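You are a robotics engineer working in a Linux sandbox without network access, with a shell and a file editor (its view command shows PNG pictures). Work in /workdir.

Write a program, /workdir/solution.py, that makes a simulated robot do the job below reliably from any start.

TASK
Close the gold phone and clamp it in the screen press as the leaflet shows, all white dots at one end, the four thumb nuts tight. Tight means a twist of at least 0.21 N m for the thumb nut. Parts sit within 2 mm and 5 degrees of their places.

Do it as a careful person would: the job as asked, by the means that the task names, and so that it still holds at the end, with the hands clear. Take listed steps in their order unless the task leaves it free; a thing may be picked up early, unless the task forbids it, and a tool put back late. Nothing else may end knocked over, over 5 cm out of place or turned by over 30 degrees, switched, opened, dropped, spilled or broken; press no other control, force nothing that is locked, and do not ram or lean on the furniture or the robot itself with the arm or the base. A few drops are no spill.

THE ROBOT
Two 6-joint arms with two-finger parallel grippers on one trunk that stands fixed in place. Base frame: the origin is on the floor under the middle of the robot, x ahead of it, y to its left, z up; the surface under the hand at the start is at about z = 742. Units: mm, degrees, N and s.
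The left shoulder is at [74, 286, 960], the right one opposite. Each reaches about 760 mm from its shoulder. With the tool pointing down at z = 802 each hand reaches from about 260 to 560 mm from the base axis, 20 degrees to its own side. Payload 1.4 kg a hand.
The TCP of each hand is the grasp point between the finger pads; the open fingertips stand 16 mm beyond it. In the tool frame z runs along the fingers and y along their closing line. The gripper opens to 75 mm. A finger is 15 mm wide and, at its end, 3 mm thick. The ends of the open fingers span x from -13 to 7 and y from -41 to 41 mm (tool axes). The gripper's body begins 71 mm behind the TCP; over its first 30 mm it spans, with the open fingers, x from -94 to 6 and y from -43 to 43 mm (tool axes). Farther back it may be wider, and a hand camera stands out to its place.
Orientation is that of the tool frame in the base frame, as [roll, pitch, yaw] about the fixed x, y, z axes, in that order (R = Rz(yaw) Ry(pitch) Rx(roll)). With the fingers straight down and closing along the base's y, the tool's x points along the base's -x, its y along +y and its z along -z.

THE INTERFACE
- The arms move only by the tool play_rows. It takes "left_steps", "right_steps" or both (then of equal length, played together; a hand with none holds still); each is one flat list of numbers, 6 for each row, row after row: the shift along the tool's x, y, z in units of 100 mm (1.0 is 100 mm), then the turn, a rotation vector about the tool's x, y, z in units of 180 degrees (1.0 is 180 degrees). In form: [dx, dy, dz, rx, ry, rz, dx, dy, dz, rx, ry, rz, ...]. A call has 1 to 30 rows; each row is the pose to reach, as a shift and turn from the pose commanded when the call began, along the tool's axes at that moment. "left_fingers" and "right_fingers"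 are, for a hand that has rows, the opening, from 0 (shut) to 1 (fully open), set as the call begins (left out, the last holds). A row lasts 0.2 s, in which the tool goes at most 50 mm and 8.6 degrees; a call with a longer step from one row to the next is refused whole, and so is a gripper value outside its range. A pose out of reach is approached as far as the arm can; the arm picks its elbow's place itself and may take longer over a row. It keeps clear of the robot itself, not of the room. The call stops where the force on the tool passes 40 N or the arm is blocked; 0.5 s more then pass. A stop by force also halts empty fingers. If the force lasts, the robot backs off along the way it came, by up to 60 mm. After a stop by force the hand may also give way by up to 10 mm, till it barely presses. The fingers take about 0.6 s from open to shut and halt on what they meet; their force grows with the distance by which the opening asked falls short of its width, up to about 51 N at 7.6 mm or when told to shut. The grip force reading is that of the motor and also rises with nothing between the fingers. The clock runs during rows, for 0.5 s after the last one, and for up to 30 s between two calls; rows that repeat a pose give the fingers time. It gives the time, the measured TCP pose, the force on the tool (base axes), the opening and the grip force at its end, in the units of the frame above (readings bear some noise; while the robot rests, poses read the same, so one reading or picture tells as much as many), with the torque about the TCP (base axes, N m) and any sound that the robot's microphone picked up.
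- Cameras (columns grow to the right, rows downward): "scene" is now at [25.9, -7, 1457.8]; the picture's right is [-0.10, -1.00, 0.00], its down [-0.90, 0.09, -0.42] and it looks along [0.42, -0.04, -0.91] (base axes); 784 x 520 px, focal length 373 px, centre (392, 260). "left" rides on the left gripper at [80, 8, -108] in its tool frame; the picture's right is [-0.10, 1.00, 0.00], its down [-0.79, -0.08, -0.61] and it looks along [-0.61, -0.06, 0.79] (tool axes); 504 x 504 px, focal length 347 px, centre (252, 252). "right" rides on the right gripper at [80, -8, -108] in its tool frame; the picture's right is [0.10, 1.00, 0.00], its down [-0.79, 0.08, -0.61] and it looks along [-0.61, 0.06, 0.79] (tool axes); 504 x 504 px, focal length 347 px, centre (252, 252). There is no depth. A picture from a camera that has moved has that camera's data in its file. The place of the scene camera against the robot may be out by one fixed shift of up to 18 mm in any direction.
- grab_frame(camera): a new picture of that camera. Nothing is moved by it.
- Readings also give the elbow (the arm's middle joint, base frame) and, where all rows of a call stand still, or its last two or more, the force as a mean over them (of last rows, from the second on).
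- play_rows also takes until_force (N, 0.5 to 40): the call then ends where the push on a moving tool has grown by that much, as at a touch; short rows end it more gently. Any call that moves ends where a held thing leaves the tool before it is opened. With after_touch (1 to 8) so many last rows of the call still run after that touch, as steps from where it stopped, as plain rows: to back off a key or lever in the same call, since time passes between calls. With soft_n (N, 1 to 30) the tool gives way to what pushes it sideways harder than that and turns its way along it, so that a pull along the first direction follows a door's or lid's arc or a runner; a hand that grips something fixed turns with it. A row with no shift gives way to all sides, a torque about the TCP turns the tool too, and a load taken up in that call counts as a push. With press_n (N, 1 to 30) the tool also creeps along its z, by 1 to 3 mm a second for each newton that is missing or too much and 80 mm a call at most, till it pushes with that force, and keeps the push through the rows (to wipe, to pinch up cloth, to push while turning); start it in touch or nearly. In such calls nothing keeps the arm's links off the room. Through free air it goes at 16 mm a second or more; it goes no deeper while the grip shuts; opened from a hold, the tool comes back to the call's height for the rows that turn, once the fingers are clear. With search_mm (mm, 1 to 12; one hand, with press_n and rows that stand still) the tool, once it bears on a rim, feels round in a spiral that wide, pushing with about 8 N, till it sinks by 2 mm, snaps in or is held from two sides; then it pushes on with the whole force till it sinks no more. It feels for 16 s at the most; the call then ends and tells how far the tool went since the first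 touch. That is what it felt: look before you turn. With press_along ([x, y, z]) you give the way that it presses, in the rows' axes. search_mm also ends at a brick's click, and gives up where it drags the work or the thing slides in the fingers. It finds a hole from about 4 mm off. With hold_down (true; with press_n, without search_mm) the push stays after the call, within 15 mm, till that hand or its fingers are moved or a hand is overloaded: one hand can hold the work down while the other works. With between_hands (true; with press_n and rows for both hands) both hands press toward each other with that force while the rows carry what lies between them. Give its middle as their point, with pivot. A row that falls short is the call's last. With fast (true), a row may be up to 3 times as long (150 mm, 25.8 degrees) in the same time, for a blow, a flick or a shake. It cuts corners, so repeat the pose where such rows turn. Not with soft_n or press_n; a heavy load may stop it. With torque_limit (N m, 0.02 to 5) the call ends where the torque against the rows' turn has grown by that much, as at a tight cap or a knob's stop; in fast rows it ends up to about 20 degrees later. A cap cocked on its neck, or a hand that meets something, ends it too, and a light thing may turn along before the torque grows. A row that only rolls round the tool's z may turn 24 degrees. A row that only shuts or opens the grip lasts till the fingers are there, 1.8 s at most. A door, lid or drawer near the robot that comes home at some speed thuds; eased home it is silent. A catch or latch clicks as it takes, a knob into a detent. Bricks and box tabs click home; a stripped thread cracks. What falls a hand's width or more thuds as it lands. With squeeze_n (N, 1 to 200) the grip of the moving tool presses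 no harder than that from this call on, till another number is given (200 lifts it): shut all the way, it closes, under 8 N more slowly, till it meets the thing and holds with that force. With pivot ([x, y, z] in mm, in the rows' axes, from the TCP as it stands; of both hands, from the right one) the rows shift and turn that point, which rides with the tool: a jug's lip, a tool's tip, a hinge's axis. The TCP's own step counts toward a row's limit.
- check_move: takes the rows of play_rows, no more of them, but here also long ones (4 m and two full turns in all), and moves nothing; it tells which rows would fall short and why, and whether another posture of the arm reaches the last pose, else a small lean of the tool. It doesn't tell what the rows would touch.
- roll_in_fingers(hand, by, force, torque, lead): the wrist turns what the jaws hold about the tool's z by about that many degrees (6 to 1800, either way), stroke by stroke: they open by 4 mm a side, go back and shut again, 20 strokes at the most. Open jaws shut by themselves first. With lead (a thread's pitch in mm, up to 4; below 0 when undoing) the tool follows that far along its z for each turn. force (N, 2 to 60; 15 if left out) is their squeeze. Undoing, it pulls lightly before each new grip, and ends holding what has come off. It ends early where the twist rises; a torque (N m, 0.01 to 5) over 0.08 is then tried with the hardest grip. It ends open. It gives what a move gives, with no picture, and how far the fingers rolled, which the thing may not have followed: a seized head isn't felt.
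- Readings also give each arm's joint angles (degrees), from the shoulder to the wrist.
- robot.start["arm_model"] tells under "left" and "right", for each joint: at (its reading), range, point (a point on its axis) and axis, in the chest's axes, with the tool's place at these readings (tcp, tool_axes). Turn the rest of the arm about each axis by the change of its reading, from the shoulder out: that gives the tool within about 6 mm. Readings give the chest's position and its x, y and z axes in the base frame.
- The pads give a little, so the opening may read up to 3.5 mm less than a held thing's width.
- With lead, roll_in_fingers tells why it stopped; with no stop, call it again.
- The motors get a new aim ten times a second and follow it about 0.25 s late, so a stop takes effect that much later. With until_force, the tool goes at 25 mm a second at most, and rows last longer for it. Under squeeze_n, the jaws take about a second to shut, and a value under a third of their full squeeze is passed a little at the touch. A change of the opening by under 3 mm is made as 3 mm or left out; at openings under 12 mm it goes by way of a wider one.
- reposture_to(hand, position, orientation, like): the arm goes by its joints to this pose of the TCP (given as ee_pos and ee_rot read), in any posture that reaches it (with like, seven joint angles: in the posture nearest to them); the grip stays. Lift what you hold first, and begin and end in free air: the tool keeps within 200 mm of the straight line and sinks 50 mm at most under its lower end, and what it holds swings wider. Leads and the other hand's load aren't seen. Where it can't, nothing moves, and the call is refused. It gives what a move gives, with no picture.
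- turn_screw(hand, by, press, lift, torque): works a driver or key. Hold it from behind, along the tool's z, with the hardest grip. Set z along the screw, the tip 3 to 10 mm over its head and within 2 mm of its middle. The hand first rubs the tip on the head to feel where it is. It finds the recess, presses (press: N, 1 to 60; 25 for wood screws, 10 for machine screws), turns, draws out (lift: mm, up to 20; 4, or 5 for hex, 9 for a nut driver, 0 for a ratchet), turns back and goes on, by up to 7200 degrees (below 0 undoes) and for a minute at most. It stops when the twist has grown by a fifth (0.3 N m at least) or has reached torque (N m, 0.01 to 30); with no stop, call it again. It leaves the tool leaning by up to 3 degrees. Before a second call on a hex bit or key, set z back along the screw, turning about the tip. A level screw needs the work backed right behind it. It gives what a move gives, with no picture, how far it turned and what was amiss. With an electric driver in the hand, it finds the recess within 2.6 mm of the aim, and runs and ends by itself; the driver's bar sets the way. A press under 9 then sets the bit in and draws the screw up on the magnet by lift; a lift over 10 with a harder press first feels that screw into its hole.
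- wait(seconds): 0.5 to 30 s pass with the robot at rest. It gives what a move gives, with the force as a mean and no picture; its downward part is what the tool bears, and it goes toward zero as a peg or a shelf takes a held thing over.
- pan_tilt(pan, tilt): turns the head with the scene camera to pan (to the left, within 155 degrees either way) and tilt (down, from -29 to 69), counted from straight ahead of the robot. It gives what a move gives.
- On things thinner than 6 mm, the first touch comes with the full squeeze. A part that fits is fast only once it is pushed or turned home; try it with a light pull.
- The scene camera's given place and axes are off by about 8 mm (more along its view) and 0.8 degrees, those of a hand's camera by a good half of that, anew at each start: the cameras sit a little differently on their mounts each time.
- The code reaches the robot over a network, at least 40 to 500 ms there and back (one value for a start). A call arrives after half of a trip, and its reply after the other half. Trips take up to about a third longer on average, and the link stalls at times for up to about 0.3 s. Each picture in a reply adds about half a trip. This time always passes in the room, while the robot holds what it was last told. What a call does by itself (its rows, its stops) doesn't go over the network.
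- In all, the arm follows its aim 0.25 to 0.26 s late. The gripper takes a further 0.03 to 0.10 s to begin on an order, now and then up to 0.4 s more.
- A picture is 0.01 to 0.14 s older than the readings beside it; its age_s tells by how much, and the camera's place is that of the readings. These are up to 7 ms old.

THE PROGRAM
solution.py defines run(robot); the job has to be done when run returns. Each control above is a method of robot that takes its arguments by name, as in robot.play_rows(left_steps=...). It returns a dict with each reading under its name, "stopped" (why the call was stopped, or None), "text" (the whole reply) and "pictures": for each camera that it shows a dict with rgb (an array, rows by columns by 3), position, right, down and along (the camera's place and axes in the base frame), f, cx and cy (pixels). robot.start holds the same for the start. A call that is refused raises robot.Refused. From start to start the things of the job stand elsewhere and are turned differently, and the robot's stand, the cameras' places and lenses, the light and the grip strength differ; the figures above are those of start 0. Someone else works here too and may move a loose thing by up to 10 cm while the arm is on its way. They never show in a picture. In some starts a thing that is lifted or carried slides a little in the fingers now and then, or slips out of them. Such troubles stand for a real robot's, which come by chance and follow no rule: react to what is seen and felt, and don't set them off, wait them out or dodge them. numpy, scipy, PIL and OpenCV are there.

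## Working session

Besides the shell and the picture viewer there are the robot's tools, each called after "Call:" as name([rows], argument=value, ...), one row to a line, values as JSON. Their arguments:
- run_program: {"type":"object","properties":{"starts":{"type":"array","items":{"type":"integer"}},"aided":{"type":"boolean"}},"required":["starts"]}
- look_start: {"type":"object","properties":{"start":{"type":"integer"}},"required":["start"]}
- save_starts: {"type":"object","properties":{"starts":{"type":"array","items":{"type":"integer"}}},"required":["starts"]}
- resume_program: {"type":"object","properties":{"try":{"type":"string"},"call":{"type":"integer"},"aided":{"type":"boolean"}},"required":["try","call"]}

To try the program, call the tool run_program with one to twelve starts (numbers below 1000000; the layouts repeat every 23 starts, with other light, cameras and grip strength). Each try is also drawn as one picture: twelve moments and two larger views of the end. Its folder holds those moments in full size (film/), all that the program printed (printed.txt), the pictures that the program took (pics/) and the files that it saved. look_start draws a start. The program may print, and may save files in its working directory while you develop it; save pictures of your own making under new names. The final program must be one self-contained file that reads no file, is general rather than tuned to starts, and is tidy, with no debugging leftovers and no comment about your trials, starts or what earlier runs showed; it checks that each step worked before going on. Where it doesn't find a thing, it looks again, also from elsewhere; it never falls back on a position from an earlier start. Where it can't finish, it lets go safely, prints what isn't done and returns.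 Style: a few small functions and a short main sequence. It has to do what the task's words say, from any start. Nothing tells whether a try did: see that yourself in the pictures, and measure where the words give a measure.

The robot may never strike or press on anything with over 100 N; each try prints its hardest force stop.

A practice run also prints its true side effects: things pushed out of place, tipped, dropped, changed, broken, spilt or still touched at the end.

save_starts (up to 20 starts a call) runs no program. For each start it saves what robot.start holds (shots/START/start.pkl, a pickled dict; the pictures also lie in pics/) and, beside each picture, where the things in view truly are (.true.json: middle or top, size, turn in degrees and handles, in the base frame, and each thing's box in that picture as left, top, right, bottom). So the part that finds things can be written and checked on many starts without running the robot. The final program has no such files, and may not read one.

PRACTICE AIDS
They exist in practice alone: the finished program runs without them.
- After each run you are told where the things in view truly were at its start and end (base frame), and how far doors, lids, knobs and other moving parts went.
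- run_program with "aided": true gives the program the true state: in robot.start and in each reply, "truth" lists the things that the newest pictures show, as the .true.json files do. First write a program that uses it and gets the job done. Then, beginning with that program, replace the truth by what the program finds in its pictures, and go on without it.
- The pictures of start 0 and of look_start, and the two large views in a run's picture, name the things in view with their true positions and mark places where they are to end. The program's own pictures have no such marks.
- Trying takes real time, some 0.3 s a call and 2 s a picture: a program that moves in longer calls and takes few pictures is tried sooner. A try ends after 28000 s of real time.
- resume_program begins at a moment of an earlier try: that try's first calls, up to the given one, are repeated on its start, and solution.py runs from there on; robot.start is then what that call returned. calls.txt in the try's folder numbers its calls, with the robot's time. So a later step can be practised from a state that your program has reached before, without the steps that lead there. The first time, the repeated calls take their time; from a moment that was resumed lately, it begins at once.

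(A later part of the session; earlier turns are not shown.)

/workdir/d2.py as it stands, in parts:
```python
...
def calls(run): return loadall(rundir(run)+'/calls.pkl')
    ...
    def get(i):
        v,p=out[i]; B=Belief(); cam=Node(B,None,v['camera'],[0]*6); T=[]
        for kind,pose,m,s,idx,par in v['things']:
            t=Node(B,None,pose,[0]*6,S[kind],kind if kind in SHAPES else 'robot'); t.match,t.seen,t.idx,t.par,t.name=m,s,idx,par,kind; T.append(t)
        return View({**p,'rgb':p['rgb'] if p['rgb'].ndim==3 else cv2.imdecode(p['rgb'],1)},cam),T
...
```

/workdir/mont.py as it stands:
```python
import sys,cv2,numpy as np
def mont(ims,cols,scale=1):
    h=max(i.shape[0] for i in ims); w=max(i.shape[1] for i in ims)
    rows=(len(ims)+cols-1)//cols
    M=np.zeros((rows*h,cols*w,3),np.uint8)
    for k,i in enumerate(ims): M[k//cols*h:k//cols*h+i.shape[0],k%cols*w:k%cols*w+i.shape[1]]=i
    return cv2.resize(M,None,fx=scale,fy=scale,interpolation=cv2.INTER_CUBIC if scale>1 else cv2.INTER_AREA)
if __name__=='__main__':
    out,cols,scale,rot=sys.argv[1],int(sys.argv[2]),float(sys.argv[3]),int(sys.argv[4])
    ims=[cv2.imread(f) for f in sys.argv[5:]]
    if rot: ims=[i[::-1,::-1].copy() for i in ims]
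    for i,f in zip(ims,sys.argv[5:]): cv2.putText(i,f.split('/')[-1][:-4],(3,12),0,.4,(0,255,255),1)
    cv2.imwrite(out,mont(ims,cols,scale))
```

```bash
cd /workdir && cat s/h_*.py s/i_*.py s/j_*.py s/z_*.py
```

```text
# ---------------------------------------------------------------- looking round

HEAD_POSES = ((10, 55), (20, 60), (0, 50))
WRIST_POSES = ((0, 0, 0, 140), (20, 20, 50, 110), (-10, -20, -50, 110), (25, -15, 0, 100))


def travel(bench, arm, goal, load=None, wanted_gap=22.0):
    """Takes an arm round the obstacles to these joint angles, gently at both ends."""
    speed = (35, 7.5) if load else (50, 14)
    path = np.vstack([arm.joints, arm.spaced([arm.joints, *route(bench, arm, np.array(goal), load, wanted_gap)], *speed)])
    setting_out, arriving = 0.6 * path[0] + 0.4 * path[1], path[-1] + np.outer((0.45, 0.15, 0), path[-2] - path[-1])
    arm.follow([setting_out, *path[1:-1], *arriving], *np.multiply(speed, 1.05))


def withdraw(arm, height=LIFT, **options):
    arm.follow([raised(arm, arm.tool.pose, height)], pace=10, **options)


def is_parked(arm):
    return np.abs(arm.joints - PARKED[arm.side]).max() < 5


def park(bench, arm):
    if not is_parked(arm):
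        travel(bench, arm, PARKED[arm.side], wanted_gap=40)


def fold_arms(bench):
    """Takes the arms out of the head's view, drawing each in before it turns."""
    for arm in bench.arms:
        arm.follow([np.r_[arm.joints[0], PARKED[arm.side][1:]], np.array(PARKED[arm.side])])


def hover(bench, arm, points, weights, wrist):
    """Takes a hand, with the wrist in a given pose, to where its camera shows most of some points."""
    lean, swing, roll, height = map(float, wrist)
    places = apply(bench.mat.pose, combinations(np.arange(-160, 120, 20), np.arange(-240, 200, 20), (height,)).T)
    poses = (shift(*places.T) @ turn(Z, bearing_of(arm.side, places))
             @ turn(Y, 180 - lean) @ turn(X, swing) @ turn(Z, roll))
    sights = apply(inv(poses @ arm.camera.local), points)
    off = norm(sights[..., :2] / np.maximum(sights[..., 2:], 1) - (0, -0.3), axis=-1)
    cost = 100 * strain(arm, obstacles(bench, arm, roomy=True), poses, FULL_OPENING, 70) - np.exp(-5 * off ** 2) @ weights
    park(bench, bench.other(arm))
    if np.isfinite(cost.min()):
        travel(bench, arm, arm.solve(poses[cost.argmin()]), wanted_gap=50)


def views(bench, last_seen):
    """Views of the bench: from the head, then from the hands, first of where things were last seen."""
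    for arm in bench.arms:
        park(bench, arm)
    for pan, down in HEAD_POSES:
        yield bench.overview(pan, down)
    for point in (*last_seen, *apply(bench.mat.pose, 0.6 * bench.mat.shape.grid(2, 3, 0))):
        if point[2] > 0:
            arm = min(bench.arms, key=lambda one: abs(norm(point - SHOULDER[one.side]) - 450))
            hover(bench, arm, [point], [100], (15, 0, 0, 120))
            yield bench.picture(arm)


def survey(bench, missing, strayed=False):
    """Looks round until the missing things are found."""
    for view in views(bench, [thing.pose[:3, 3] for thing in missing]):
        if bench.mat not in missing:
            bench.track(view, NEAR if view.camera is bench.head else WIDE)
        elif not bench.find(view, bench.mat, (450, 100, SURFACE), 300):
            continue
        for part in bench.parts:
            if part not in missing and part.parent is bench.room and part.seen > WELL_SEEN and part.match < GOOD_MATCH:
                bench.find(view, part, part.pose[:3, 3], 130)
        height = {"screen": RAIL_HEIGHT * (not strayed)}
        missing = [part for part in bench.parts if part in missing
                   and not bench.find(view, part, apply(bench.mat.pose, (0, 0, height.get(part.kind, 0))), 370, strayed)]
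        dev_view(bench, view)  #DEV
        if not missing:
            return
    raise Trouble("not found: " + ", ".join(thing.kind for thing in missing))


def calibrate(bench, arm):
    """Looks at the parts with the wrist bent several ways, which teaches the arm's errors."""
    sizes = [norm(part.shape.half) for part in bench.parts]
    for wrist, opening in zip(WRIST_POSES, (FULL_OPENING, 25, 50, FULL_OPENING)):
        hover(bench, arm, [part.pose[:3, 3] for part in bench.parts], sizes, wrist)
        arm.grip(opening)
        view = bench.picture(arm)
        if wrist is WRIST_POSES[0]:
            align(view, [arm.tool, *arm.fingers], arm.fingers, NEAR)
        bench.track(view, WIDE)


# ---------------------------------------------------------------- moving parts

SQUEEZE = {"plate": 35.0, "nut": 20.0}
WEIGHT = {"plate": 2.5}
AWKWARD, VANTAGE = 3.0, 100.0
HELD = (0.7, 0.7, 0.2, 0.5, 0.5, 1.5)
SLIDING = (0.3, 0.3, 0.2, 0.7, 0.7, 0.7)
NUDGED = (0.4, 0.4, 0.0, 0.0, 0.0, 0.3)
LET_GO = (0.7, 0.7, 0.5, 1, 1, 1)


def hold_of(arm, part):
    return inv(part.pose) @ arm.tool.pose


def is_holding(arm, part):
    return -5 < arm.opening - width_in(part, hold_of(arm, part)) < 2


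def misfit(part, place):
    """How far a part's corners are beside their places, and how far above."""
    corners = part.shape.grid(2, 2, 0) * (part.kind != "nut")
    off = apply(inv(place.pose) @ part.pose, corners) - corners
    dev_log("  misfit", part.kind, to_twist(inv(place.pose) @ part.pose), part.match)  #DEV
    return np.abs(off[:, :2]).max(), off[:, 2].max()


def sight(bench, arm, part):
    """Looks at a part from above, and seeks it near by if it fits poorly. It must not have moved much."""
    expected = part.pose
    part.doubt((3, 3, 0, 0, 0, 3))
    view = bench.look(arm, part)
    if part.match < SURE_MATCH and part.parent is bench.room and view.camera.pose[2, 3] > SURFACE + VANTAGE:
        bench.find(view, part, expected[:3, 3], 130, strayed=True)
    change = to_twist(inv(expected) @ part.pose)
    if part.match < GOOD_MATCH - 0.1 or norm(change[:3]) > 15 or abs(change[5]) > 15:
        raise Trouble(f"the {part.kind} is not where it was")


def approach(bench, arm, part, hold, opening):
    """Brings the fingers, opened so far, from above to a pose on a part."""
    park(bench, bench.other(arm))
    arm.grip(opening)
    for height in (VANTAGE, LIFT):
        travel(bench, arm, raised(arm, part.pose @ hold, height))
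        sight(bench, arm, part)
    arm.steer(shift(z=2) @ part.pose @ hold, 1.3, 2.5, tries=6)
    arm.steer(shift(z=-0.7) @ part.pose @ hold, 3, 0.9, tries=5)
    dev_log("  pick miss", arm.miss(part.pose @ hold))  #DEV


def pick(bench, arm, part, hold):
    approach(bench, arm, part, hold, width_in(part, hold) + (14 if part.parent is bench.room else 6))
    arm.grip(0, SQUEEZE.get(part.kind, 17.0))
    dev_log("  grip", part.kind, width_in(part, hold), arm.opening)  #DEV
    if not is_holding(arm, part):
        raise Trouble(f"the {part.kind} was not gripped")
    off = to_twist(inv(arm.tool.pose) @ part.pose @ hold)
    part.hang(arm.tool, from_twist(off * (1, 0, 1, 1, 1, part.kind in ROUND_WIDTH)) @ inv(hold), HELD)
    arm.weight = WEIGHT.get(part.kind, 0.3)
    bench.look(arm, part)
    dev_log("  held", to_twist(inv(hold) @ hold_of(arm, part)), part.match)  #DEV
    withdraw(arm)


def push(bench, part):
    """Pushes a part that is hard to hold with the shut fingertips, and finds it again."""
    arm, start, move = plan_push(bench, part)
    approach(bench, arm, part, start, 0)
    arm.follow(arm.solve(shift(*np.outer(move, (0.25, 0.5, 0.75, 1, 0.9))) @ part.pose @ start), pace=5)
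    withdraw(arm)
    survey(bench, [part], strayed=True)
    dev_mark(bench, "pushed")  #DEV


def watch(bench, arm, part):
    """Looks at the part in the hand, which may have slid, and at what it may have nudged."""
    if not is_holding(arm, part):
        raise Trouble(f"the {part.kind} has slipped out")
    part.doubt(SLIDING)
    for other in bench.parts:
        other.doubt(NUDGED if other is not part else EXACT)
    bench.look(arm, part)
    if bench.place.rests_on(bench.base) and bench.base.seen > WELL_SEEN and bench.base.match < 0.3:
        raise Trouble("the press is not where it was")


def lower(bench, arm, part, entry, slack):
    """Lowers a held part onto its place, past guides of height `entry`, until it is seen to sit there."""
    def over(height):
        return bench.place.pose @ shift(z=height) @ hold_of(arm, part)

    travel(bench, arm, raised(arm, over(entry), LIFT), part)
    watch(bench, arm, part)
    for leeway in (1.0, 1.1, 1.3, 1.6):
        arm.steer(over(entry + 4), 2.5 * slack, 2.5)
        watch(bench, arm, part)
        arm.steer(over(entry + 2), 0.6 * slack, 1.2 * slack, tries=8)
        if entry > 4:
            arm.steer(over(entry - 3), slack, 2, tries=4)
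        arm.steer(over(-0.8), 2 * slack, 0.5 + 0.5 * slack, tries=5)
        watch(bench, arm, part)
        beside, above = misfit(part, bench.place)
        if beside < leeway * slack * (0.9 + 0.4 * (entry > 2)) and above < leeway * (slack + 0.06 * entry):
            return
    raise Trouble(f"the {part.kind} does not go down")


def let_go(arm):
    arm.weight = 0.0
    arm.follow([arm.solve(shift(z=8) @ arm.tool.pose)], pace=2.5, **arm.fingers_to(arm.opening + 6))
    withdraw(arm, LIFT - 8)


def put(bench, arm, part, parent, place, entry):
    """Puts the part in the hand down at a place on a parent."""
    aside = parent is bench.room
    bench.place.hang(parent, place, EXACT)
    lower(bench, arm, part, *((0, 2.5) if aside else (entry, 1.0)))
    part.hand_over(parent, LET_GO)
    if aside:
        bench.lay(part, levelled(part.pose, place[2, 3]))
    let_go(arm)


def set_aside(bench, arm, part):
    spots = free_spots(bench, part, 300)
    cost = strain(arm, obstacles(bench, arm, part), spots @ hold_of(arm, part), arm.opening + 14)
    if not np.isfinite(cost).any():
        raise Trouble(f"there is no room for the {part.kind}")
    put(bench, arm, part, bench.room, spots[cost.argmin()], 0)


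def free_hand(bench, arm):
    """Empties a hand and lifts it clear. What it holds is set aside; what it has lost is taken to lie under it."""
    arm.rest()
    for part in bench.parts:
        if part.parent is arm.tool and is_holding(arm, part):
            withdraw(arm)
            return set_aside(bench, arm, part)
        if part.parent is arm.tool:
            bench.lay(part, resting(part.shape, part.pose, bench.supports(part)))
            part.match = 0.0
    let_go(arm)


def recover(bench, part):
    """Frees the hands, and seeks the part at work and the press if they were not seen where they should be."""
    for arm in bench.arms:
        if not is_parked(arm):
            free_hand(bench, arm)
    lost = [thing for thing in (bench.base, part) if thing.match < GOOD_MATCH and (thing is part or thing.seen > WELL_SEEN)]
    if lost:
        survey(bench, lost, strayed=True)


def persist(bench, part, step, tries=10):
    """Repeats a step, which is told how often it has been tried, until it gives a result."""
    trouble = None
    for count in range(tries):
        try:
            if trouble:
                recover(bench, part)
            trouble = None
            if result := step(count):
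                return result
        except Trouble as error:
            trouble = error
            dev_log("TROUBLE", trouble)  #DEV
            dev_mark(bench, "trouble")  #DEV
    raise trouble or Trouble(f"the {part.kind} is not in its place")


def bring(bench, part, parent, offset, entry):
    """Brings a part to its place on a parent, by way of free spots where the arms need that."""
    places = shift(*offset) @ turn(Z, np.arange(0, 360, max(30, SYMMETRY.get(part.kind, 360))))

    def step(count):
        if part.parent is bench.room and efforts(bench, part, part.pose[None], 10).min() > AWKWARD + count:
            return push(bench, part)
        arm, hold, target, place = plan_transfer(bench, part, parent, places)
        pick(bench, arm, part, hold)
        put(bench, arm, part, target, place, entry)
        if target is not parent:
            return False
        bench.look(arm, part)
        beside, above = misfit(part, bench.place)
        dev_mark(bench, part.kind)  #DEV
        return part.match > GOOD_MATCH - 0.04 * count and max(beside - 1.7, above - 1.3 - 0.06 * entry) < 0.15 * count

    persist(bench, part, step)


# ---------------------------------------------------------------- thumb nuts

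PITCH, THREAD_START, NUT_OPENING, STROKE_STEP = 1.25, 48.0, 42.0, 7.5
SNUG, TIGHT = 0.3, 0.5


def plan_strokes(bench, nut):
    """The arm and its holds round a nut, clockwise, that make the longest and easiest stroke."""
    options = []
    for arm, lean in itertools.product(bench.arms, (8.0, 16.0, 24.0, 32.0)):
        azimuths = bearing_of(arm.side, nut.pose[:3, 3]) - heading(nut.pose) - STROKE_STEP * np.arange(-15, 16)
        holds = leaning_holds(0.0, 5.0, azimuths, lean)
        cost = strain(arm, obstacles(bench, arm, nut), nut.pose @ holds, NUT_OPENING, 10)
        options += [((1 + cost[a:b].mean() + lean / 60) / (b - a - 1), arm, holds[a:b])
                    for a in range(len(cost)) for b in range(a + 7, len(cost) + 1)]
    cost, arm, holds = min(options, key=lambda option: option[0])
    dev_log("strokes", cost, arm.side, len(holds), 180 - tilt(holds[0]))  #DEV
    if not np.isfinite(cost):
        raise Trouble("a nut cannot be reached")
    return arm, holds


def nut_gap(bench, nut):
    """The height of a nut over the plate."""
    return apply(inv(bench.plate.pose), nut.pose[:3, 3])[2] - bench.plate.shape.face


def reach_nut(bench, arm, nut, hold):
    park(bench, bench.other(arm))
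    if abs(arm.opening - NUT_OPENING) > 3:
        arm.grip(NUT_OPENING)
    travel(bench, arm, raised(arm, nut.pose @ hold, LIFT))
    bench.base.doubt(NUDGED)
    bench.look(arm, nut)
    if bench.base.seen > WELL_SEEN and bench.base.match < 0.3:
        raise Trouble("the press is not where it was")
    arm.steer(nut.pose @ hold, 2, 2)


def stroke(arm, nut, degrees, swing, **options):
    """Grips a nut and turns it clockwise. Tells whether it went all the way, and how far."""
    start = arm.tool.pose
    angles = np.linspace(0, -degrees, int(degrees / swing) + 2)[1:]
    path = arm.solve(shift(z=-3) @ nut.pose @ turn(Z, angles) @ hold_of(arm, nut))
    free = arm.follow(np.clip(path, JOINT_LOW, JOINT_HIGH), 60, swing + 0.5, **arm.fingers_to(0, 20), **options)
    dev_log("stroke", degrees, free, arm.opening, arm.twist, arm.miss(arm.frames(path[-1])[-1]), dev_truth(arm.robot, nut))  #DEV
    if arm.opening < 22:
        raise Trouble("a nut was not gripped")
    turned = (10 - heading(arm.tool.pose @ inv(start))) % 360 - 10
    nut.local = nut.local @ shift(z=-PITCH * turned / 360)
    nut.doubt((0, 0, 0.3, 0, 0, 0))
    return free, turned


def swing_back(arm, nut, holds):
    path = arm.solve(shift(z=1) @ nut.pose @ holds[::3])
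    arm.follow(path[path[:, 5] < max(arm.joints[5] - 5, path[1, 5])][::-1], 60, 24, **arm.fingers_to(NUT_OPENING))
    arm.steer(nut.pose @ holds[0], 2.5, 2.5)


def run_down(bench, nut):
    """Winds a nut down until it all but touches the plate."""
    arm, holds = plan_strokes(bench, nut)
    reach_nut(bench, arm, nut, holds[0])
    for count in range(30):
        span, left = STROKE_STEP * (len(holds) - 1), 360 * (nut_gap(bench, nut) - 0.15) / PITCH
        stroke(arm, nut, np.clip(left, 20, span), 23 if count else 12)
        if count % 4 == 1 or left < 2 * span:
            bench.base.doubt(NUDGED)
            bench.look(arm, nut)
            dev_log("  gap", nut_gap(bench, nut), (inv(bench.base.pose) @ nut.pose)[:3, 3], nut.match)  #DEV
        if nut_gap(bench, nut) < 0.3:
            withdraw(arm, **arm.fingers_to(NUT_OPENING))
            return True
        swing_back(arm, nut, holds)
    raise Trouble("a nut does not run down")


def twist_up(arm, nut, torque):
    """With the hardest grip, turns on in small steps until the wrist feels a torque. Tells whether it did."""
    arm.grip(0)
    for _ in range(14):
        if arm.twist >= torque or arm.joints[5] > JOINT_HIGH[5] - 2:
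            break
        step = from_axes(turn(Z, -0.7 - 7 * (torque - arm.twist))[:3, :3] @ arm.command[:3, :3], arm.command[:3, 3])
        arm.play([joints_for(arm.side, step)])
        dev_log("  twist", arm.twist, heading(arm.tool.pose), arm.opening, arm.robot.last[arm.side + "_finger_force"], dev_truth(arm.robot, nut))  #DEV
    return arm.twist >= torque


def tighten(bench, nut, torque):
    """Turns a nut until the wrist feels a torque. Tells how far it turned freely before that."""
    arm, holds = plan_strokes(bench, nut)
    holds, total = holds[len(holds) // 4:], 0.0
    reach_nut(bench, arm, nut, holds[0])
    for _ in range(10):
        free, turned = stroke(arm, nut, STROKE_STEP * (len(holds) - 4), 5, torque_limit=0.12)
        total += turned
        if not free and twist_up(arm, nut, torque):
            withdraw(arm, **arm.fingers_to(NUT_OPENING))
            dev_log("tightened", total)  #DEV
            dev_mark(bench, "tight")  #DEV
            return max(total, 1.0)
        swing_back(arm, nut, holds)
    raise Trouble("a nut does not get tight")


def fit_nut(bench, nut, stud):
    if nut.parent is not bench.base:  #DEV
      bring(bench, nut, bench.base, (*stud, THREAD_START), 7)
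      nut.hang(bench.base, shift(*stud, THREAD_START), (0.1, 0.1, 0.3, 0.1, 0.1, 0.1))
    persist(bench, bench.base, lambda _: run_down(bench, nut), 3)
    dev_mark(bench, "run down")  #DEV


def tighten_all(bench, nuts):
    """Tightens the nuts in turn, first snug, then tight, until none has come loose again."""
    for torque in (SNUG, TIGHT, TIGHT, TIGHT, TIGHT):
        slack = [persist(bench, bench.base, lambda _: tighten(bench, nut, torque), 3) for nut in nuts]
        if torque == TIGHT and max(slack) < 40:
            return
    raise Trouble("the nuts keep coming loose")


# ---------------------------------------------------------------- the job

def get_ready(bench):
    fold_arms(bench)
    survey(bench, [bench.mat, *bench.parts])
    for arm in bench.arms[::-1]:
        calibrate(bench, arm)
    bench.rails.hang(bench.room, levelled(bench.parts[KINDS.index("screen")].pose, SURFACE), EXACT)
    dev_mark(bench, "calibrated")  #DEV


def leaflet(bench):
    """The steps in their order. Each part gets the heading of the base, which puts all white dots at one end."""
    base, plate, pad, second_pad, screen, phone, battery, *nuts, board = bench.parts
    return [("finding the parts", get_ready),
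            ("first pad", bring, pad, base, (0, 0, 16.5), 8),
            ("phone", bring, phone, base, (0, 0, 21.7), 3),
            ("board", bring, board, phone, (*BOARD_POCKET, 1.3), 1.5),
            ("battery", bring, battery, phone, (*BATTERY_POCKET, 1.3), 1.5),
            ("screen", bring, screen, phone, (0, 0, 6.3), 1),
            ("second pad", bring, second_pad, phone, (0, 0, 9.3), 0),
            ("plate", bring, plate, base, (0, 0, 35.3), 20),
            *[("a nut", fit_nut, nut, stud) for nut, stud in zip(nuts, STUDS[[0, 2, 1, 3]])],
            ("tightening the nuts", tighten_all, nuts)]


def stand_clear(bench):
    for arm in bench.arms:
        try:
            if any(part.parent is arm.tool for part in bench.parts) or arm.tool.pose[2, 3] < SURFACE + 80:
                free_hand(bench, arm)
            park(bench, arm)
        except (Trouble, bench.robot.Refused) as trouble:
            print(f"The {arm.side} hand is not clear: {trouble}.")


def run(robot):
    robot = DevRobot(robot)  #DEV
    bench = Bench(robot)
    steps = leaflet(bench)
    dev_resume(bench, steps)  #DEV
    for done, (_, action, *details) in enumerate(steps):
        _DEV["left"] = len(steps) - done  #DEV
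        try:
            action(bench, *details)
        except (Trouble, robot.Refused) as trouble:
            print(f"Stopped: {trouble}. Not done:", ", ".join(step[0] for step in steps[done:]))
            break
    stand_clear(bench)
    bench.overview(*HEAD_POSES[0])  #DEV
    dev_mark(bench, "end")  #DEV
```

```bash
cd /workdir && cat devhead.py build.py lg.sh fl.sh ed.py tr.py sv.py resume.txt
```

```text
import pickle as _pk, time as _tm, os as _os
np.set_printoptions(precision=2, suppress=True, linewidth=200)
_DEV = dict(calls=0, pics=0, t=0.0, truth=None)
def _fmt(a):
    if isinstance(a, (float, np.floating)): return '%.2f' % a
    return str(a)
def dev_log(*a):
    with open('log.txt', 'a') as f: f.write('[%d %.0fs] ' % (_DEV['calls'], _DEV['t']) + ' '.join(_fmt(x) for x in a) + '\n')
def dev_view(bench, view):
    dev_log('  pic', _DEV['pics'], ' '.join('%s:%.2f/%.0f' % (t.kind[:5], t.match, t.seen) for t in bench.scenery() if t.seen > 5 and (t.kind != 'robot' or t.parent is view.camera.parent)))
    with open('views.pkl', 'ab') as f:
        _pk.dump(dict(call=_DEV['calls'], pic=_DEV['pics'], camera=view.camera.pose, things=[(t.kind if t.kind != 'robot' else {id(PALM): 'palm', id(DECK): 'deck', id(FINGERS[1]): 'f1', id(FINGERS[-1]): 'f-1'}[id(t.shape)], t.pose, t.match, t.seen, bench.belief.nodes.index(t), t.parent and bench.belief.nodes.index(t.parent)) for t in bench.scenery()]), f)
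def dev_state(bench):
    N = bench.belief.nodes
    return dict(cov=bench.belief.cov.astype(np.float64), nodes=[(n.parent and N.index(n.parent), n.local, n.error) for n in N], arms=[{k: v for k, v in a.__dict__.items() if isinstance(v, (np.ndarray, float, int))} for a in bench.arms], dev=dict(_DEV))
def dev_load(bench, s):
    N = bench.belief.nodes
    bench.belief.cov = s['cov'].copy()
    for n, (p, l, e) in zip(N, s['nodes']): n.parent, n.local, n.error = (None if p is None else N[p]), l, e
    for a, d in zip(bench.arms, s['arms']): a.__dict__.update(d)
    _DEV.update(s['dev'])
def dev_mark(bench, name):
    dev_log('MARK', name)
    _pk.dump(dev_state(bench), open('mark_%d.pkl' % _DEV['calls'], 'wb'))
class DevRobot:
    def __init__(s, robot):
        s._r, s.start, s.Refused = robot, robot.start, robot.Refused
        if robot.start.get('time_s'):
            s.start = {**_pk.load(open('/workdir/shots/0/start.pkl', 'rb')), 'time_s': 1}
        with open('calls.pkl', 'ab') as f: _pk.dump(('start', {}, dict(robot.start), 0), f)
    def __getattr__(s, name):
        def call(**kw):
            r = getattr(s._r, name)(**kw)
            _DEV['calls'] += 1; _DEV['t'] = r.get('time_s', _DEV['t']); _DEV['pics'] += name == 'grab_frame'
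            s.last = r
            d = dict(r); d['pictures'] = {k: {**p, 'rgb': cv2.imencode('.png', p['rgb'], [cv2.IMWRITE_PNG_COMPRESSION, 1])[1]} for k, p in r.get('pictures', {}).items()}
            with open('calls.pkl', 'ab') as f: _pk.dump((name, kw, d, _DEV['calls']), f)
            if r.get('stopped'): dev_log('STOPPED', r['stopped'])
            for line in r.get('text', '').split('\n'):
                if 'sound' in line or 'out of reach' in line: dev_log('TEXT', line[:300])
            return r
        return call

def dev_resume(bench, steps):
    if not bench.robot.start.get('time_s'): return False
    path, skip = open('/workdir/resume.txt').read().split()
    dev_load(bench, _pk.load(open(path, 'rb')))
    del steps[:len(steps) - _DEV['left'] + int(skip)]
    return True

def dev_truth(robot, nut):
    A = robot.last.get('truth') or []
    T = [t for t in A if t['name'] == 'thumb nut']
    if not T: return ''
    t = min(T, key=lambda t: norm(nut.pose[:2, 3] - t['centre'][:2]))
    return 'true yaw %d z %d %s' % (t['yaw'], t['centre'][2], t['foot_top_z']) + ''.join(' plate %s %d %s' % (p['centre'][:2], p['yaw'], p['foot_top_z']) for p in A if p['name'] == 'press plate')
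"""build.py [final | extra files...]"""
import sys,glob
src=''.join(open(f).read() for f in sorted(glob.glob('/workdir/s/[a-z]_*.py')))
if sys.argv[1:]==['final']:
    src=''.join(l for l in src.splitlines(True) if '#DEV' not in l)
else:
    src='import os\nos.environ["OPENBLAS_NUM_THREADS"]="1"\n'+src+'\ncv2.setNumThreads(1)\n'
    src+=open('/workdir/devhead.py').read()+''.join('\n'+open(f).read() for f in sys.argv[1:])
open('/workdir/solution.py','w').write(src); compile(src,'solution.py','exec')
#!/bin/bash
# lg.sh run [from to] : short log
grep -v "steer\|route\| pic \|twist\|stroke \| gap \|pick miss\|  grip\|find " /workdir/runs/$1/log.txt | sed 's/np.float64(\([0-9.]\{1,4\}\)[0-9e-]*)/\1/g; s/  */ /g' | awk -v a=${2:-0} -v b=${3:-99999} '{n=substr($1,2)+0; if(n>=a&&n<=b)print}' | cut -c1-${W:-150}
#!/bin/bash
sed 's/np.float64(\([0-9.]\{1,4\}\)[0-9e-]*)/\1/g; s/  */ /g' /workdir/runs/$1/log.txt | awk -v a=${2:-0} -v b=${3:-99999} '{n=substr($1,2)+0; if(n>=a&&n<=b)print}' | cut -c1-${W:-160}
def sub(f,a,b):
    import glob
    f=glob.glob('/workdir/s/'+f+'_*')[0] if len(f)==1 else f
    s=open(f).read(); assert s.count(a)==1,(f,a,s.count(a)); open(f,'w').write(s.replace(a,b))
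def func(f,name,text):
    """replace a def (any indent) by text"""
    import glob,re
    f=glob.glob('/workdir/s/'+f+'_*')[0] if len(f)==1 else f
    L=open(f).read().split('\n'); I=[i for i,l in enumerate(L) if re.match(r'\s*(def|class) '+name+r'[(:]',l)]; assert len(I)==1,(name,I)
    i=I[0]; ind=len(L[i])-len(L[i].lstrip()); j=i+1
    while j<len(L) and (not L[j].strip() or len(L[j])-len(L[j].lstrip())>ind): j+=1
    while not L[j-1].strip(): j-=1
    if not text:
        while j<len(L)-1 and not L[j].strip(): j+=1
    open(f,'w').write('\n'.join(L[:i]+(text.strip('\n').split('\n') if text else [])+L[j:]))
"""tr.py run : truth of parts in the base's frame whenever it changes at a MARK"""
from d2 import *
import re
run=sys.argv[1]; C=calls(run)
marks=[int(m) for m in re.findall(r'\[(\d+) \d+s\] MARK',open(rundir(run)+'/log.txt').read())]
last=None
for name,kw,r,n in C:
    if name=='grab_frame' and r.get('truth'):
        T=r['truth']; T=T['things'] if isinstance(T,dict) and 'things' in T else T
        for t in T:
            if t['name']=='screen press base': B=shift(*t['centre'][:2],t['foot_top_z'][0])@turn(Z,t['yaw']); bt=t
        if n in marks or len(sys.argv)>2:
            s=''
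            for t in T:
                p=apply(inv(B),t['centre'])
                if abs(p[0])<90 and abs(p[1])<60 and t is not bt: s+=' | %s %.1f %.1f z%s yaw %.0f tilt %s'%(t['name'].split()[-1],p[0],p[1],np.array(t['foot_top_z'])-742,(t['yaw']-bt['yaw']+180)%360-180,t['tilt'])
            print(n,bt['centre'],bt['yaw'],s)
"""sv.py run cols scale [crop=x0,x1,y0,y1] [raw] pics..."""
from d2 import *
run,cols,scale=sys.argv[1],int(sys.argv[2]),float(sys.argv[3]); a=sys.argv[4:]; crop=None; raw=False
if a[0].startswith('crop='): crop=[int(x) for x in a.pop(0)[5:].split(',')]
if a[0]=='raw': raw=True; a.pop(0)
g=static(run); ims=[]
for i in map(int,a):
    if i not in g.keys: continue
    v,T=g(i)
    if raw:
        im=cv2.resize(v.rgb[:,:,::-1].astype(np.uint8),None,fx=scale,fy=scale,interpolation=cv2.INTER_CUBIC)
        if crop: im=im[int(crop[2]*scale):int(crop[3]*scale),int(crop[0]*scale):int(crop[1]*scale)].copy()
    else: im=draw(v,T,scale=scale,crop=crop)
    cv2.putText(im,str(i),(4,16),0,.6,(0,255,255),2); ims.append(im)
cv2.imwrite('/workdir/pics/m.png',mont(ims,cols))
/workdir/runs/015_start0/mark_451.pkl
```

```bash
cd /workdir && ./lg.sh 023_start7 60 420
```

```text
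[61 100s] misfit pad [ 0.57 -0.33 0.3 -0. -0.15 -0.03] 0.96
[61 100s] MARK pad
[61 100s] plan phone right via off -26 az 180 lean 40 0.95 0.03 3.59 [ 25. 71. 38. 36. -12. -19.] [ 59. 50. 76. 68. 41. 106.]
[72 121s] held [ 0.57 -0.37 0.48 -0.19 0.2 -0.23] 0.79
[77 131s] second look [0.82, 0.53] [0.82, 0.60]
[82 137s] second look [0.81, 0.54] [0.82, 0.58]
[82 137s] misfit phone [-0.23 0.58 0.92 0.13 -0.09 -0.21] 0.82
[84 141s] plan phone left direct off -2 az 180 lean 8 0.01 0.03 0.04 [-50. 48. 74. 49. -0. -1.] [-35. 48. 67. 55. 2. 14.]
[94 159s] held [ 2.42 0.02 1.19 0.21 0.51 -0.05] 0.93
[106 174s] misfit phone [-0.18 0.1 0.19 0.28 0.02 -0.15] 0.91
[109 177s] misfit phone [-0.1 0.03 0.57 0.11 -0.07 -0.09] 0.95
[109 177s] MARK phone
[109 177s] plan board right direct off -0 az -90 lean 16 0.01 0.03 0.39 [11. 49. 71. 45. -1. -9.] [48. 59. 49. 59. 3. 1.]
[115 189s] second look [0.00] [0.00]
[115 189s] TROUBLE the board is not where it was
[115 189s] MARK trouble
[118 194s] plan board right direct off -0 az -90 lean 24 0.23 0.03 0.90 [ 12. 57. 59. 43. -4. -15.] [49. 51. 65. 42. 4. 1.]
[128 208s] held [ 0.81 -0.41 0.75 0.14 -0.04 0.5 ] 0.78
[142 227s] misfit board [ 0.03 0.58 -0.49 -0.18 0.05 -0.03] 0.76
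[145 230s] misfit board [-0.18 0.26 -0.46 -0.26 0.57 -0.1 ] 0.90
[145 230s] MARK board
[145 230s] plan battery right direct off -2 az 180 lean 8 0.01 0.03 1.25 [22. 57. 57. 60. 3. 9.] [40. 69. 27. 85. 10. 83.]
[156 246s] held [ 0.84 -0.3 0.36 -0.31 0.41 0.04] 0.74
[173 267s] misfit battery [ 0.2 -0.03 -0.26 1.08 -0.42 -0.06] 0.71
[176 271s] misfit battery [-0.84 -0.15 -0.3 0.52 -2.04 -0.16] 0.87
[176 271s] MARK battery
[176 271s] plan screen right via off -58 az 180 lean 40 1.43 0.03 4.52 [ 17. 71. 34. 41. -17. -24.] [ 58. 49. 77. 66. 41. 104.]
[188 289s] second look [0.50] [0.48]
[188 289s] held [ 1.48 -1.07 -0.07 -0.13 0.62 -0.62] 0.50
[191 297s] second look [0.31, 0.71] [0.41, 0.69]
[193 299s] second look [0.36, 0.57] [0.23, 0.55]
[207 316s] second look [0.23, 0.60] [0.22, 0.60]
[207 316s] misfit screen [ 1.2 -1.74 2.59 -0.51 -0.11 0.3 ] 0.23
[208 316s] second look [0.37, 0.61] [0.22, 0.62]
[222 333s] second look [0.33, 0.56] [0.09, 0.57]
[222 333s] misfit screen [ 1.33 -1.56 3.13 0.75 -0.85 -0.04] 0.33
[223 333s] second look [0.33, 0.57] [0.01, 0.57]
[230 342s] second look [0.36, 0.57] [0.31, 0.57]
[230 342s] misfit screen [ 2.04 -1.18 3.54 0.9 -1.4 -0.01] 0.36
[231 342s] second look [0.34, 0.56] [0.31, 0.56]
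[245 358s] second look [0.35, 0.59] [0.30, 0.59]
[245 358s] misfit screen [ 1.53 -1.3 3.36 0.94 -1.29 -0.12] 0.36
[245 358s] TROUBLE the screen does not go down
[245 358s] MARK trouble
[249 366s] second look [0.20, 0.66] [0.40, 0.67]
[251 369s] second look [0.46, 0.57] [0.42, 0.55]
[258 377s] second look [0.49, 0.53] [0.42, 0.54]
[258 377s] misfit screen [ 2.82 0. 4.96 -1.23 -1.9 -0.51] 0.49
[259 377s] second look [0.50, 0.52] [0.42, 0.53]
[273 393s] second look [0.49, 0.54] [0.45, 0.54]
[273 393s] misfit screen [ 2.68 0.24 5.48 -0.87 -1.97 -0. ] 0.50
[274 393s] second look [0.52, 0.55] [0.45, 0.56]
[288 410s] second look [0.55, 0.54] [0.45, 0.55]
[288 410s] misfit screen [ 2.38 -0.32 5.48 -1.26 -1.94 0.25] 0.56
[289 410s] second look [0.55, 0.55] [0.46, 0.55]
[303 426s] second look [0.55, 0.56] [0.43, 0.55]
[303 426s] misfit screen [ 2.9 -0.97 5.85 -1.13 -1.76 0.11] 0.56
[303 426s] TROUBLE the screen does not go down
[303 426s] MARK trouble
[307 432s] second look [0.18] [0.16]
[309 434s] second look [0.23] [0.41]
[318 444s] second look [0.38] [0.44]
[318 444s] misfit screen [ 2.12 -0.15 3.18 1.18 -0.95 0.34] 0.39
[319 444s] second look [0.38] [0.44]
[333 461s] second look [0.43] [0.49]
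[333 461s] misfit screen [ 1.69 0.14 3.01 1.11 -0.66 0.41] 0.43
[334 461s] second look [0.43] [0.49]
[348 478s] second look [0.41] [0.46]
[348 478s] misfit screen [ 1.45 0.03 2.45 0.72 -0.4 0.48] 0.41
[349 478s] second look [0.41] [0.45]
[360 491s] second look [0.41] [0.45]
[360 491s] misfit screen [ 1.16 0.04 2.37 0.72 -0.4 0.49] 0.42
[366 501s] plan screen right via off -20 az 180 lean 16 0.18 0.03 1.92 [19. 63. 45. 58. 3. 4.] [43. 43. 85. 54. 18. 85.]
[375 517s] held [ 0.51 -0.21 -0.08 -0.27 -0.12 -0.33] 0.92
[383 528s] misfit screen [-0.23 -0.83 0.72 0.02 0.2 -0.05] 0.90
[385 532s] plan screen left direct off -2 az 180 lean 8 0.01 0.03 0.04 [-50. 56. 57. 56. -0. -1.] [-35. 48. 67. 56. 2. 14.]
[396 549s] held [-0.92 0.1 -0.19 -0.06 -0.19 -0.13] 0.92
[406 562s] misfit screen [-0.07 -0.32 0.1 0.2 0.33 -0.2 ] 0.96
[409 566s] misfit screen [-0.23 -0.15 -0.36 0.2 0.01 0.01] 0.95
[409 566s] MARK screen
[409 566s] plan pad left via off 20 az 180 lean 16 0.27 0.03 2.09 [-51. 46. 85. 64. 2. -2.] [-50. 59. 57. 77. 2. -1.]
[418 579s] held [-0.3 -0.04 0.32 -0.28 -0.16 0.22] 0.92
```

```bash
cd /workdir && cat d2.py && ls runs | tail -12 && df -h . | tail -1
```

```text
import json,pickle,glob,time,sys,os
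from mont import mont
for _f in sorted(glob.glob('/workdir/s/[a-y]_*.py')): exec(compile(open(_f).read(),_f,'exec'))
np.set_printoptions(precision=2,suppress=True,linewidth=200)
def campose(p):
    U,_,V=np.linalg.svd(np.stack([p['right'],p['down'],p['along']],1)); return from_axes(U@V,p['position'])
def draw(view,things,wanted=None,scale=2,crop=None):
    im=cv2.resize(view.rgb[:,:,::-1].astype(np.uint8),None,fx=scale,fy=scale,interpolation=cv2.INTER_CUBIC)
    E=Edges(view,things,wanted or [t for t in things if len(t.shape.samples)],1,3)
    if len(E.owner):
      off,q=E.nearest(np.zeros(len(E.owner)),1)
      for p,o,qq in zip((E.pixels+.5)*scale,off,q):
        cv2.circle(im,(int(p[0]),int(p[1])),0 if scale<3 else 1,(0,255,0) if abs(o)<1.3 and qq>.5 else (255,0,255),-1)
    if crop: im=im[int(crop[2]*scale):int(crop[3]*scale),int(crop[0]*scale):int(crop[1]*scale)].copy()
    return im
def truth_of(things):
    return [(t['name'].split()[-1],shift(*t['centre'][:2],t['foot_top_z'][0])@turn(Z,t['yaw'])) for t in things if 'tablet' not in t['name'] and t['name'].split()[-1] in SHAPES]
def loadall(f):
    out=[]
    with open(f,'rb') as h:
        while True:
            try: out.append(pickle.load(h))
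            except Exception: return out
def rundir(run): return sorted(glob.glob(f'/workdir/runs/{run}*'))[0] if not os.path.isdir(f'/workdir/runs/{run}') else f'/workdir/runs/{run}'
def calls(run): return loadall(rundir(run)+'/calls.pkl')
def dev_log(*a): print(*['%.2f'%x if isinstance(x,float) else x for x in a])
def dev_view(*a): pass
def dev_mark(*a): pass
def static(run):
    """views of a run: {pic no: (view, things)} as the program believed after the picture"""
    C={c[3]:c for c in calls(run)}; out={}
    S=dict(SHAPES,palm=PALM,deck=DECK,**{'f1':FINGERS[1],'f-1':FINGERS[-1]})
    for v in loadall(rundir(run)+'/views.pkl'):
        k=v['call']
        while C[k][0]!='grab_frame': k-=1
        out[v['pic']]=(v,list(C[k][2]['pictures'].values())[0])
    def get(i):
        v,p=out[i]; B=Belief(); cam=Node(B,None,v['camera'],[0]*6); T=[]
        for kind,pose,m,s,idx,par in v['things']:
            t=Node(B,None,pose,[0]*6,S[kind],kind if kind in SHAPES else 'robot'); t.match,t.seen,t.idx,t.par,t.name=m,s,idx,par,kind; T.append(t)
        return View({**p,'rgb':p['rgb'] if p['rgb'].ndim==3 else cv2.imdecode(p['rgb'],1)},cam),T
    get.keys=list(out); get.raw=out
    return get
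def meas(r,side): return from_axes(Rotation.from_euler('xyz',r[side+'_ee_rot'],degrees=True).as_matrix(),r[side+'_ee_pos'])
def chain(run,side):
    C=calls(run); cmd=meas(C[0][2],side); out=[]; q=joints_for(side,cmd)
    for name,kw,r,n in C[1:]:
        if name=='play_rows' and side+'_steps' in kw:
            rows=np.reshape(kw[side+'_steps'],(-1,6))*np.repeat((100,180),3)
            P=np.array([cmd]+[cmd@from_twist(x) for x in rows]); cmd=P[-1]
            if 'now the measured' in r['text']: cmd=meas(r,side)
            out.append(dict(n=n,Q=joints_for(side,P),q0=q,q=joints_for(side,meas(r,side)),r=r,kw=kw)); q=out[-1]['q']
        elif 'now the measured' in r.get('text',''): cmd=meas(r,side)
    return out
def torques(side,q,r):
    L=list(itertools.accumulate(link_steps(side,q),np.matmul)); p=L[-1][:3,3]
    F,M=np.array(r[side+'_wrist_force']),np.array(r[side+'_torque'])
    return np.array([L[k+1][:3,AXES[k]]@(M+np.cross(p-L[k+1][:3,3],F)/1000) for k in range(6)])
def fineq(r,side='left'):
    j=np.array(r[side+'_joint angles']); s=-1 if side=='left' else 1
    q=np.array([s*j[0],j[1],j[3]-13.76,j[4]+13.76,s*(j[5]-90),s*j[6]]); T=tool_pose(side,q)
    J=np.array([to_twist(inv(T)@tool_pose(side,q+.01*e))/.01 for e in np.eye(6)]).T
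    return q+np.linalg.solve(J.T@J+np.eye(6),J.T@to_twist(inv(T)@meas(r,side)))
def plot(series,out='/workdir/pics/m.png',w=1500,h=170):
    ims=[]
    for name,Y in series:
        Y=np.array(Y,float); im=np.full((h,w,3),255,np.uint8); lo,hi=Y.min(),Y.max(); sc=(h-14)/(hi-lo+1e-9)
        cv2.line(im,(0,int(h-7+lo*sc)),(w,int(h-7+lo*sc)),(200,200,200)); cv2.line(im,(0,h-1),(w,h-1),(0,0,0))
        for y,c in zip(Y,[(255,0,0),(0,0,255),(0,160,0),(0,0,0)]):
            p=np.c_[np.linspace(5,w-5,len(y)),h-7-(y-lo)*sc].astype(int); cv2.polylines(im,[p],False,c,1,cv2.LINE_AA)
            for x in p: cv2.circle(im,tuple(map(int,x)),2,c,-1)
        cv2.putText(im,'%s %.2f..%.2f'%(name,lo,hi),(w-220,14),0,.5,(0,0,0)); ims.append(im)
    cv2.imwrite(out,np.vstack(ims))
021_start4
021_start9
022_start1
022_start2
022_start5
022_start6
023_start0
023_start1
023_start11
023_start5
023_start6
023_start7
/dev/vda        252G  3.0G   79G   4% /
```

```bash
cd /workdir && ./fl.sh 023_start7 176 225 | grep -v route
```

```text
[176 271s] pic 45 robot:0.84/39 robot:0.79/37 base:0.99/113 pad:0.99/32 phone:0.96/230 batte:0.87/166 nut:1.00/69 nut:0.98/28 board:0.95/134
[176 271s] misfit battery [-0.84 -0.15 -0.3 0.52 -2.04 -0.16] 0.87
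[176 271s] MARK battery
[176 271s] plan screen right via off -58 az 180 lean 40 1.43 0.03 4.52 [ 17. 71. 34. 41. -17. -24.] [ 58. 49. 77. 66. 41. 104.]
[179 277s] pic 46 mat:0.45/11 robot:0.77/55 robot:0.84/53 scree:0.88/84
[181 280s] pic 47 mat:0.63/8 robot:0.76/53 robot:0.88/53 scree:0.79/82 nut:0.33/9
[182 282s] steer [ 0.6 -0.98 -3.7 0.01 0.19 -0.2 ]
[183 284s] steer [ 1.52 -1.13 1.73 0.27 0.04 -0.14]
[184 285s] steer [-0.85 -0.9 0.98 0.13 0.61 0.02]
[184 285s] steer [-0.85 -0.9 -1.72 0.13 0.61 0.02]
[185 286s] steer [ 1.03 -0.05 2.16 0.45 0.08 0.09]
[186 287s] steer [ 0.64 -0.53 0.26 0.51 0.14 -0.14]
[186 287s] pick miss [ 0.64 -0.53 0.96 0.51 0.14 -0.14]
[187 289s] grip screen 57.70 57.30
[188 289s] pic 48 mat:0.93/6 robot:0.88/42 robot:0.62/46 scree:0.50/62 nut:0.78/26
[188 289s] pic 48 mat:1.00/6 robot:0.88/42 robot:0.63/46 scree:0.48/69 nut:0.91/26
[188 289s] second look [0.50] [0.48]
[188 289s] held [ 1.48 -1.07 -0.07 -0.13 0.62 -0.62] 0.50
[191 297s] pic 49 mat:0.98/10 robot:0.80/42 robot:0.94/50 base:0.72/67 pad:0.04/20 scree:0.31/67 phone:0.73/94 batte:0.88/100 nut:0.86/7 nut:0.30/20 nut:0.83/47
[191 297s] pic 49 mat:0.96/10 robot:0.77/44 robot:0.94/47 base:0.69/67 pad:0.05/20 scree:0.42/67 phone:0.72/93 batte:0.88/101 nut:0.85/7 nut:0.56/27 nut:0.85/47
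[191 297s] second look [0.31, 0.71] [0.41, 0.69]
[192 299s] steer [ 1.33 1.55 -2.41 0.12 -0.61 0.05]
[193 299s] pic 50 mat:1.00/6 robot:0.73/42 robot:0.93/43 base:0.57/38 pad:0.00/18 pad:1.00/24 scree:0.37/66 phone:0.83/53 batte:0.95/76 nut:0.65/63 nut:0.99/46
[193 299s] pic 50 mat:1.00/6 robot:0.73/42 robot:0.91/43 base:0.55/40 pad:0.01/18 pad:1.00/24 scree:0.23/66 phone:0.86/52 batte:0.94/74 nut:0.67/63 nut:0.99/46
[193 299s] second look [0.36, 0.57] [0.23, 0.55]
[193 299s] steer [ 0.74 2.14 -3.36 0.18 0. 0.33]
[194 301s] steer [ 0.34 2.21 -0.68 0.22 -0.27 -0.09]
[195 302s] steer [ 0.76 1.81 -0.77 0.22 -0.27 -0.09]
[196 304s] steer [ 0.03 2.32 -0.77 0.22 -0.27 0.01]
[197 305s] steer [ 0.45 1.91 -0.77 0.22 -0.27 -0.09]
[198 306s] steer [ 0.44 1.9 -0.81 0.1 -0.3 -0.16]
[199 307s] steer [ 0.45 1.91 -0.79 0.16 -0.22 -0.16]
[200 308s] steer [-0.08 2.41 -0.7 0.1 -0.3 -0.06]
[201 310s] steer [ 0.34 2.11 -3.49 0.16 -0.34 -0.1 ]
[202 311s] steer [ 0.13 2.41 -3.38 0.16 -0.35 0.01]
[203 312s] steer [ 1.08 1.5 -3.2 0.22 -0.26 -0.39]
[204 313s] steer [ 0.46 1.9 -3.19 0.22 -0.26 -0.29]
[205 315s] steer [ 0.57 1.92 -3.17 0.28 -0.19 -0.19]
[207 316s] pic 51 mat:0.97/6 robot:0.72/42 robot:0.94/42 base:0.61/36 pad:0.01/17 pad:1.00/25 scree:0.23/66 phone:0.87/45 batte:0.96/67 nut:0.65/63 nut:0.99/46
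[207 316s] pic 51 mat:0.96/6 robot:0.71/43 robot:0.91/43 base:0.60/37 pad:0.01/17 pad:1.00/25 scree:0.22/66 phone:0.87/46 batte:0.96/67 nut:0.66/63 nut:0.99/46
[207 316s] second look [0.23, 0.60] [0.22, 0.60]
[207 316s] misfit screen [ 1.2 -1.74 2.59 -0.51 -0.11 0.3 ] 0.23
[207 316s] steer [ 0.52 2.2 1.53 0.44 -0.28 -0.3 ]
[208 316s] pic 52 mat:0.96/6 robot:0.73/42 robot:0.94/43 base:0.61/36 pad:0.01/17 pad:1.00/25 scree:0.37/67 phone:0.88/46 batte:0.97/66 nut:0.66/63 nut:0.99/46
[208 316s] pic 52 mat:0.96/6 robot:0.72/43 robot:0.91/43 base:0.63/36 pad:0.01/17 pad:1.00/25 scree:0.22/66 phone:0.88/46 batte:0.97/67 nut:0.67/63 nut:0.99/46
[208 316s] second look [0.37, 0.61] [0.22, 0.62]
[208 316s] steer [ 0.48 1.84 -0.1 -0.35 1.19 0.33]
[209 318s] steer [ 1.11 0.92 -0.63 -0.36 1.2 -0.08]
[210 320s] steer [ 0.17 1.83 -0.52 -0.36 1.08 0.09]
[211 321s] steer [-0.03 1.93 -0.3 -0.25 0.99 0.02]
[212 322s] steer [ 0.17 1.72 -0.32 -0.3 1.04 -0.05]
[213 323s] steer [-0.15 1.82 -0.42 -0.36 0.96 0.05]
[214 324s] steer [ 0.57 1.61 -0.23 -0.37 0.96 -0.05]
[215 326s] steer [ 0.57 1.61 -0.23 -0.37 0.96 -0.05]
[216 327s] steer [ 0.58 1.61 -3.03 -0.37 0.96 -0.05]
[217 328s] steer [ 0.37 1.82 -2.91 -0.31 0.91 0.01]
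[218 329s] steer [ 0.37 2.12 -2.81 -0.25 0.88 -0.12]
[219 331s] steer [ 0.47 2.53 -2.87 -0.13 0.78 0.01]
[220 332s] steer [ 0.19 2.07 -3.05 0.4 0.5 0.05]
[222 333s] pic 53 mat:0.95/6 robot:0.67/42 robot:0.94/43 base:0.56/37 pad:0.03/16 pad:1.00/25 scree:0.33/67 phone:0.85/44 batte:0.94/64 nut:0.65/63 nut:0.91/46
[222 333s] pic 53 mat:0.96/6 robot:0.64/44 robot:0.91/42 base:0.58/38 pad:0.01/16 pad:1.00/25 scree:0.10/65 phone:0.86/44 batte:0.95/64 nut:0.68/63 nut:0.99/46
[222 333s] second look [0.33, 0.56] [0.09, 0.57]
[222 333s] misfit screen [ 1.33 -1.56 3.13 0.75 -0.85 -0.04] 0.33
[222 333s] steer [0.41 1.99 1.77 0.07 1.14 0.04]
[223 333s] pic 54 mat:0.96/6 robot:0.65/42 robot:0.93/44 base:0.58/38 pad:0.01/16 pad:1.00/25 scree:0.33/68 phone:0.85/44 batte:0.94/64 nut:0.63/63 nut:0.99/46
[223 333s] pic 54 mat:0.96/6 robot:0.67/41 robot:0.92/45 base:0.58/38 pad:0.01/16 pad:1.00/25 scree:0.02/71 phone:0.85/44 batte:0.94/65 nut:0.67/63 nut:0.99/46
[223 333s] second look [0.33, 0.57] [0.01, 0.57]
[223 333s] steer [ 0.51 2.01 -0.1 -0.17 1.49 0.01]
[224 336s] steer [ 0.61 1.18 -0.48 -0.47 1.6 -0.16]
[224 336s] steer [ 0.61 1.18 -3.28 -0.47 1.6 -0.16]
[225 337s] steer [ 0.42 2.11 -3.12 -0.17 1.62 -0.16]
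```

```bash
cd /workdir && cat > tt.py <<'E'
"""tt.py run name a b : truth of a thing by call (when it changes)"""
from d2 import *
run,name,a,b=sys.argv[1],sys.argv[2],int(sys.argv[3]),int(sys.argv[4]); last=None
for nm,kw,r,n in calls(run):
    if a<=n<=b and r.get('truth'):
        s=' | '.join('%s yaw %s z %s tilt %s'%(t['centre'],t['yaw'],t['foot_top_z'],t.get('tilt')) for t in r['truth'] if name in t['name'] and 'tablet' not in t['name'] and ('press' not in t['name'] or name in('base','plate','pad')))
        if s!=last: print(n,nm,s)
        last=s
E
python3 tt.py 023_start7 screen 176 260
```

```text
176 grab_frame [678.0, -51.0, 751.0] yaw 44.0 z [749.0, 752.0] tilt 0
187 play_rows [678.0, -52.0, 751.0] yaw 44.0 z [749.0, 752.0] tilt 0
189 play_rows [675.0, -53.0, 774.0] yaw 44.0 z [771.0, 776.0] tilt 1
190 play_rows [361.0, -50.0, 772.0] yaw -45.0 z [764.0, 780.0] tilt 6
192 play_rows [364.0, -51.0, 746.0] yaw -44.0 z [742.0, 751.0] tilt 3
194 play_rows [363.0, -50.0, 745.0] yaw -43.0 z [742.0, 748.0] tilt 1
209 play_rows [364.0, -50.0, 745.0] yaw -43.0 z [742.0, 748.0] tilt 1
218 play_rows [364.0, -49.0, 745.0] yaw -43.0 z [742.0, 748.0] tilt 1
220 play_rows [364.0, -49.0, 746.0] yaw -43.0 z [742.0, 749.0] tilt 2
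224 play_rows [364.0, -49.0, 745.0] yaw -43.0 z [742.0, 749.0] tilt 2
227 play_rows [364.0, -49.0, 746.0] yaw -43.0 z [742.0, 749.0] tilt 2
231 grab_frame [364.0, -49.0, 746.0] yaw -42.0 z [742.0, 749.0] tilt 2
236 play_rows [364.0, -49.0, 746.0] yaw -43.0 z [742.0, 749.0] tilt 2
238 play_rows [364.0, -49.0, 746.0] yaw -42.0 z [742.0, 749.0] tilt 2
247 play_rows [364.0, -49.0, 774.0] yaw -43.0 z [770.0, 778.0] tilt 2
248 play_rows [601.0, -4.0, 767.0] yaw 32.0 z [756.0, 779.0] tilt 9
250 play_rows [606.0, 1.0, 746.0] yaw 31.0 z [742.0, 750.0] tilt 2
252 play_rows [606.0, 1.0, 745.0] yaw 31.0 z [742.0, 749.0] tilt 2
253 play_rows [606.0, 1.0, 745.0] yaw 31.0 z [742.0, 749.0] tilt 1
254 play_rows [610.0, 3.0, 746.0] yaw 31.0 z [744.0, 749.0] tilt 1
260 play_rows [610.0, 3.0, 746.0] yaw 31.0 z [743.0, 749.0] tilt 1
```

```bash
cd /workdir && python3 sv.py 023_start7 2 1.6 47 48 49 51
```

```text
(no output)
```

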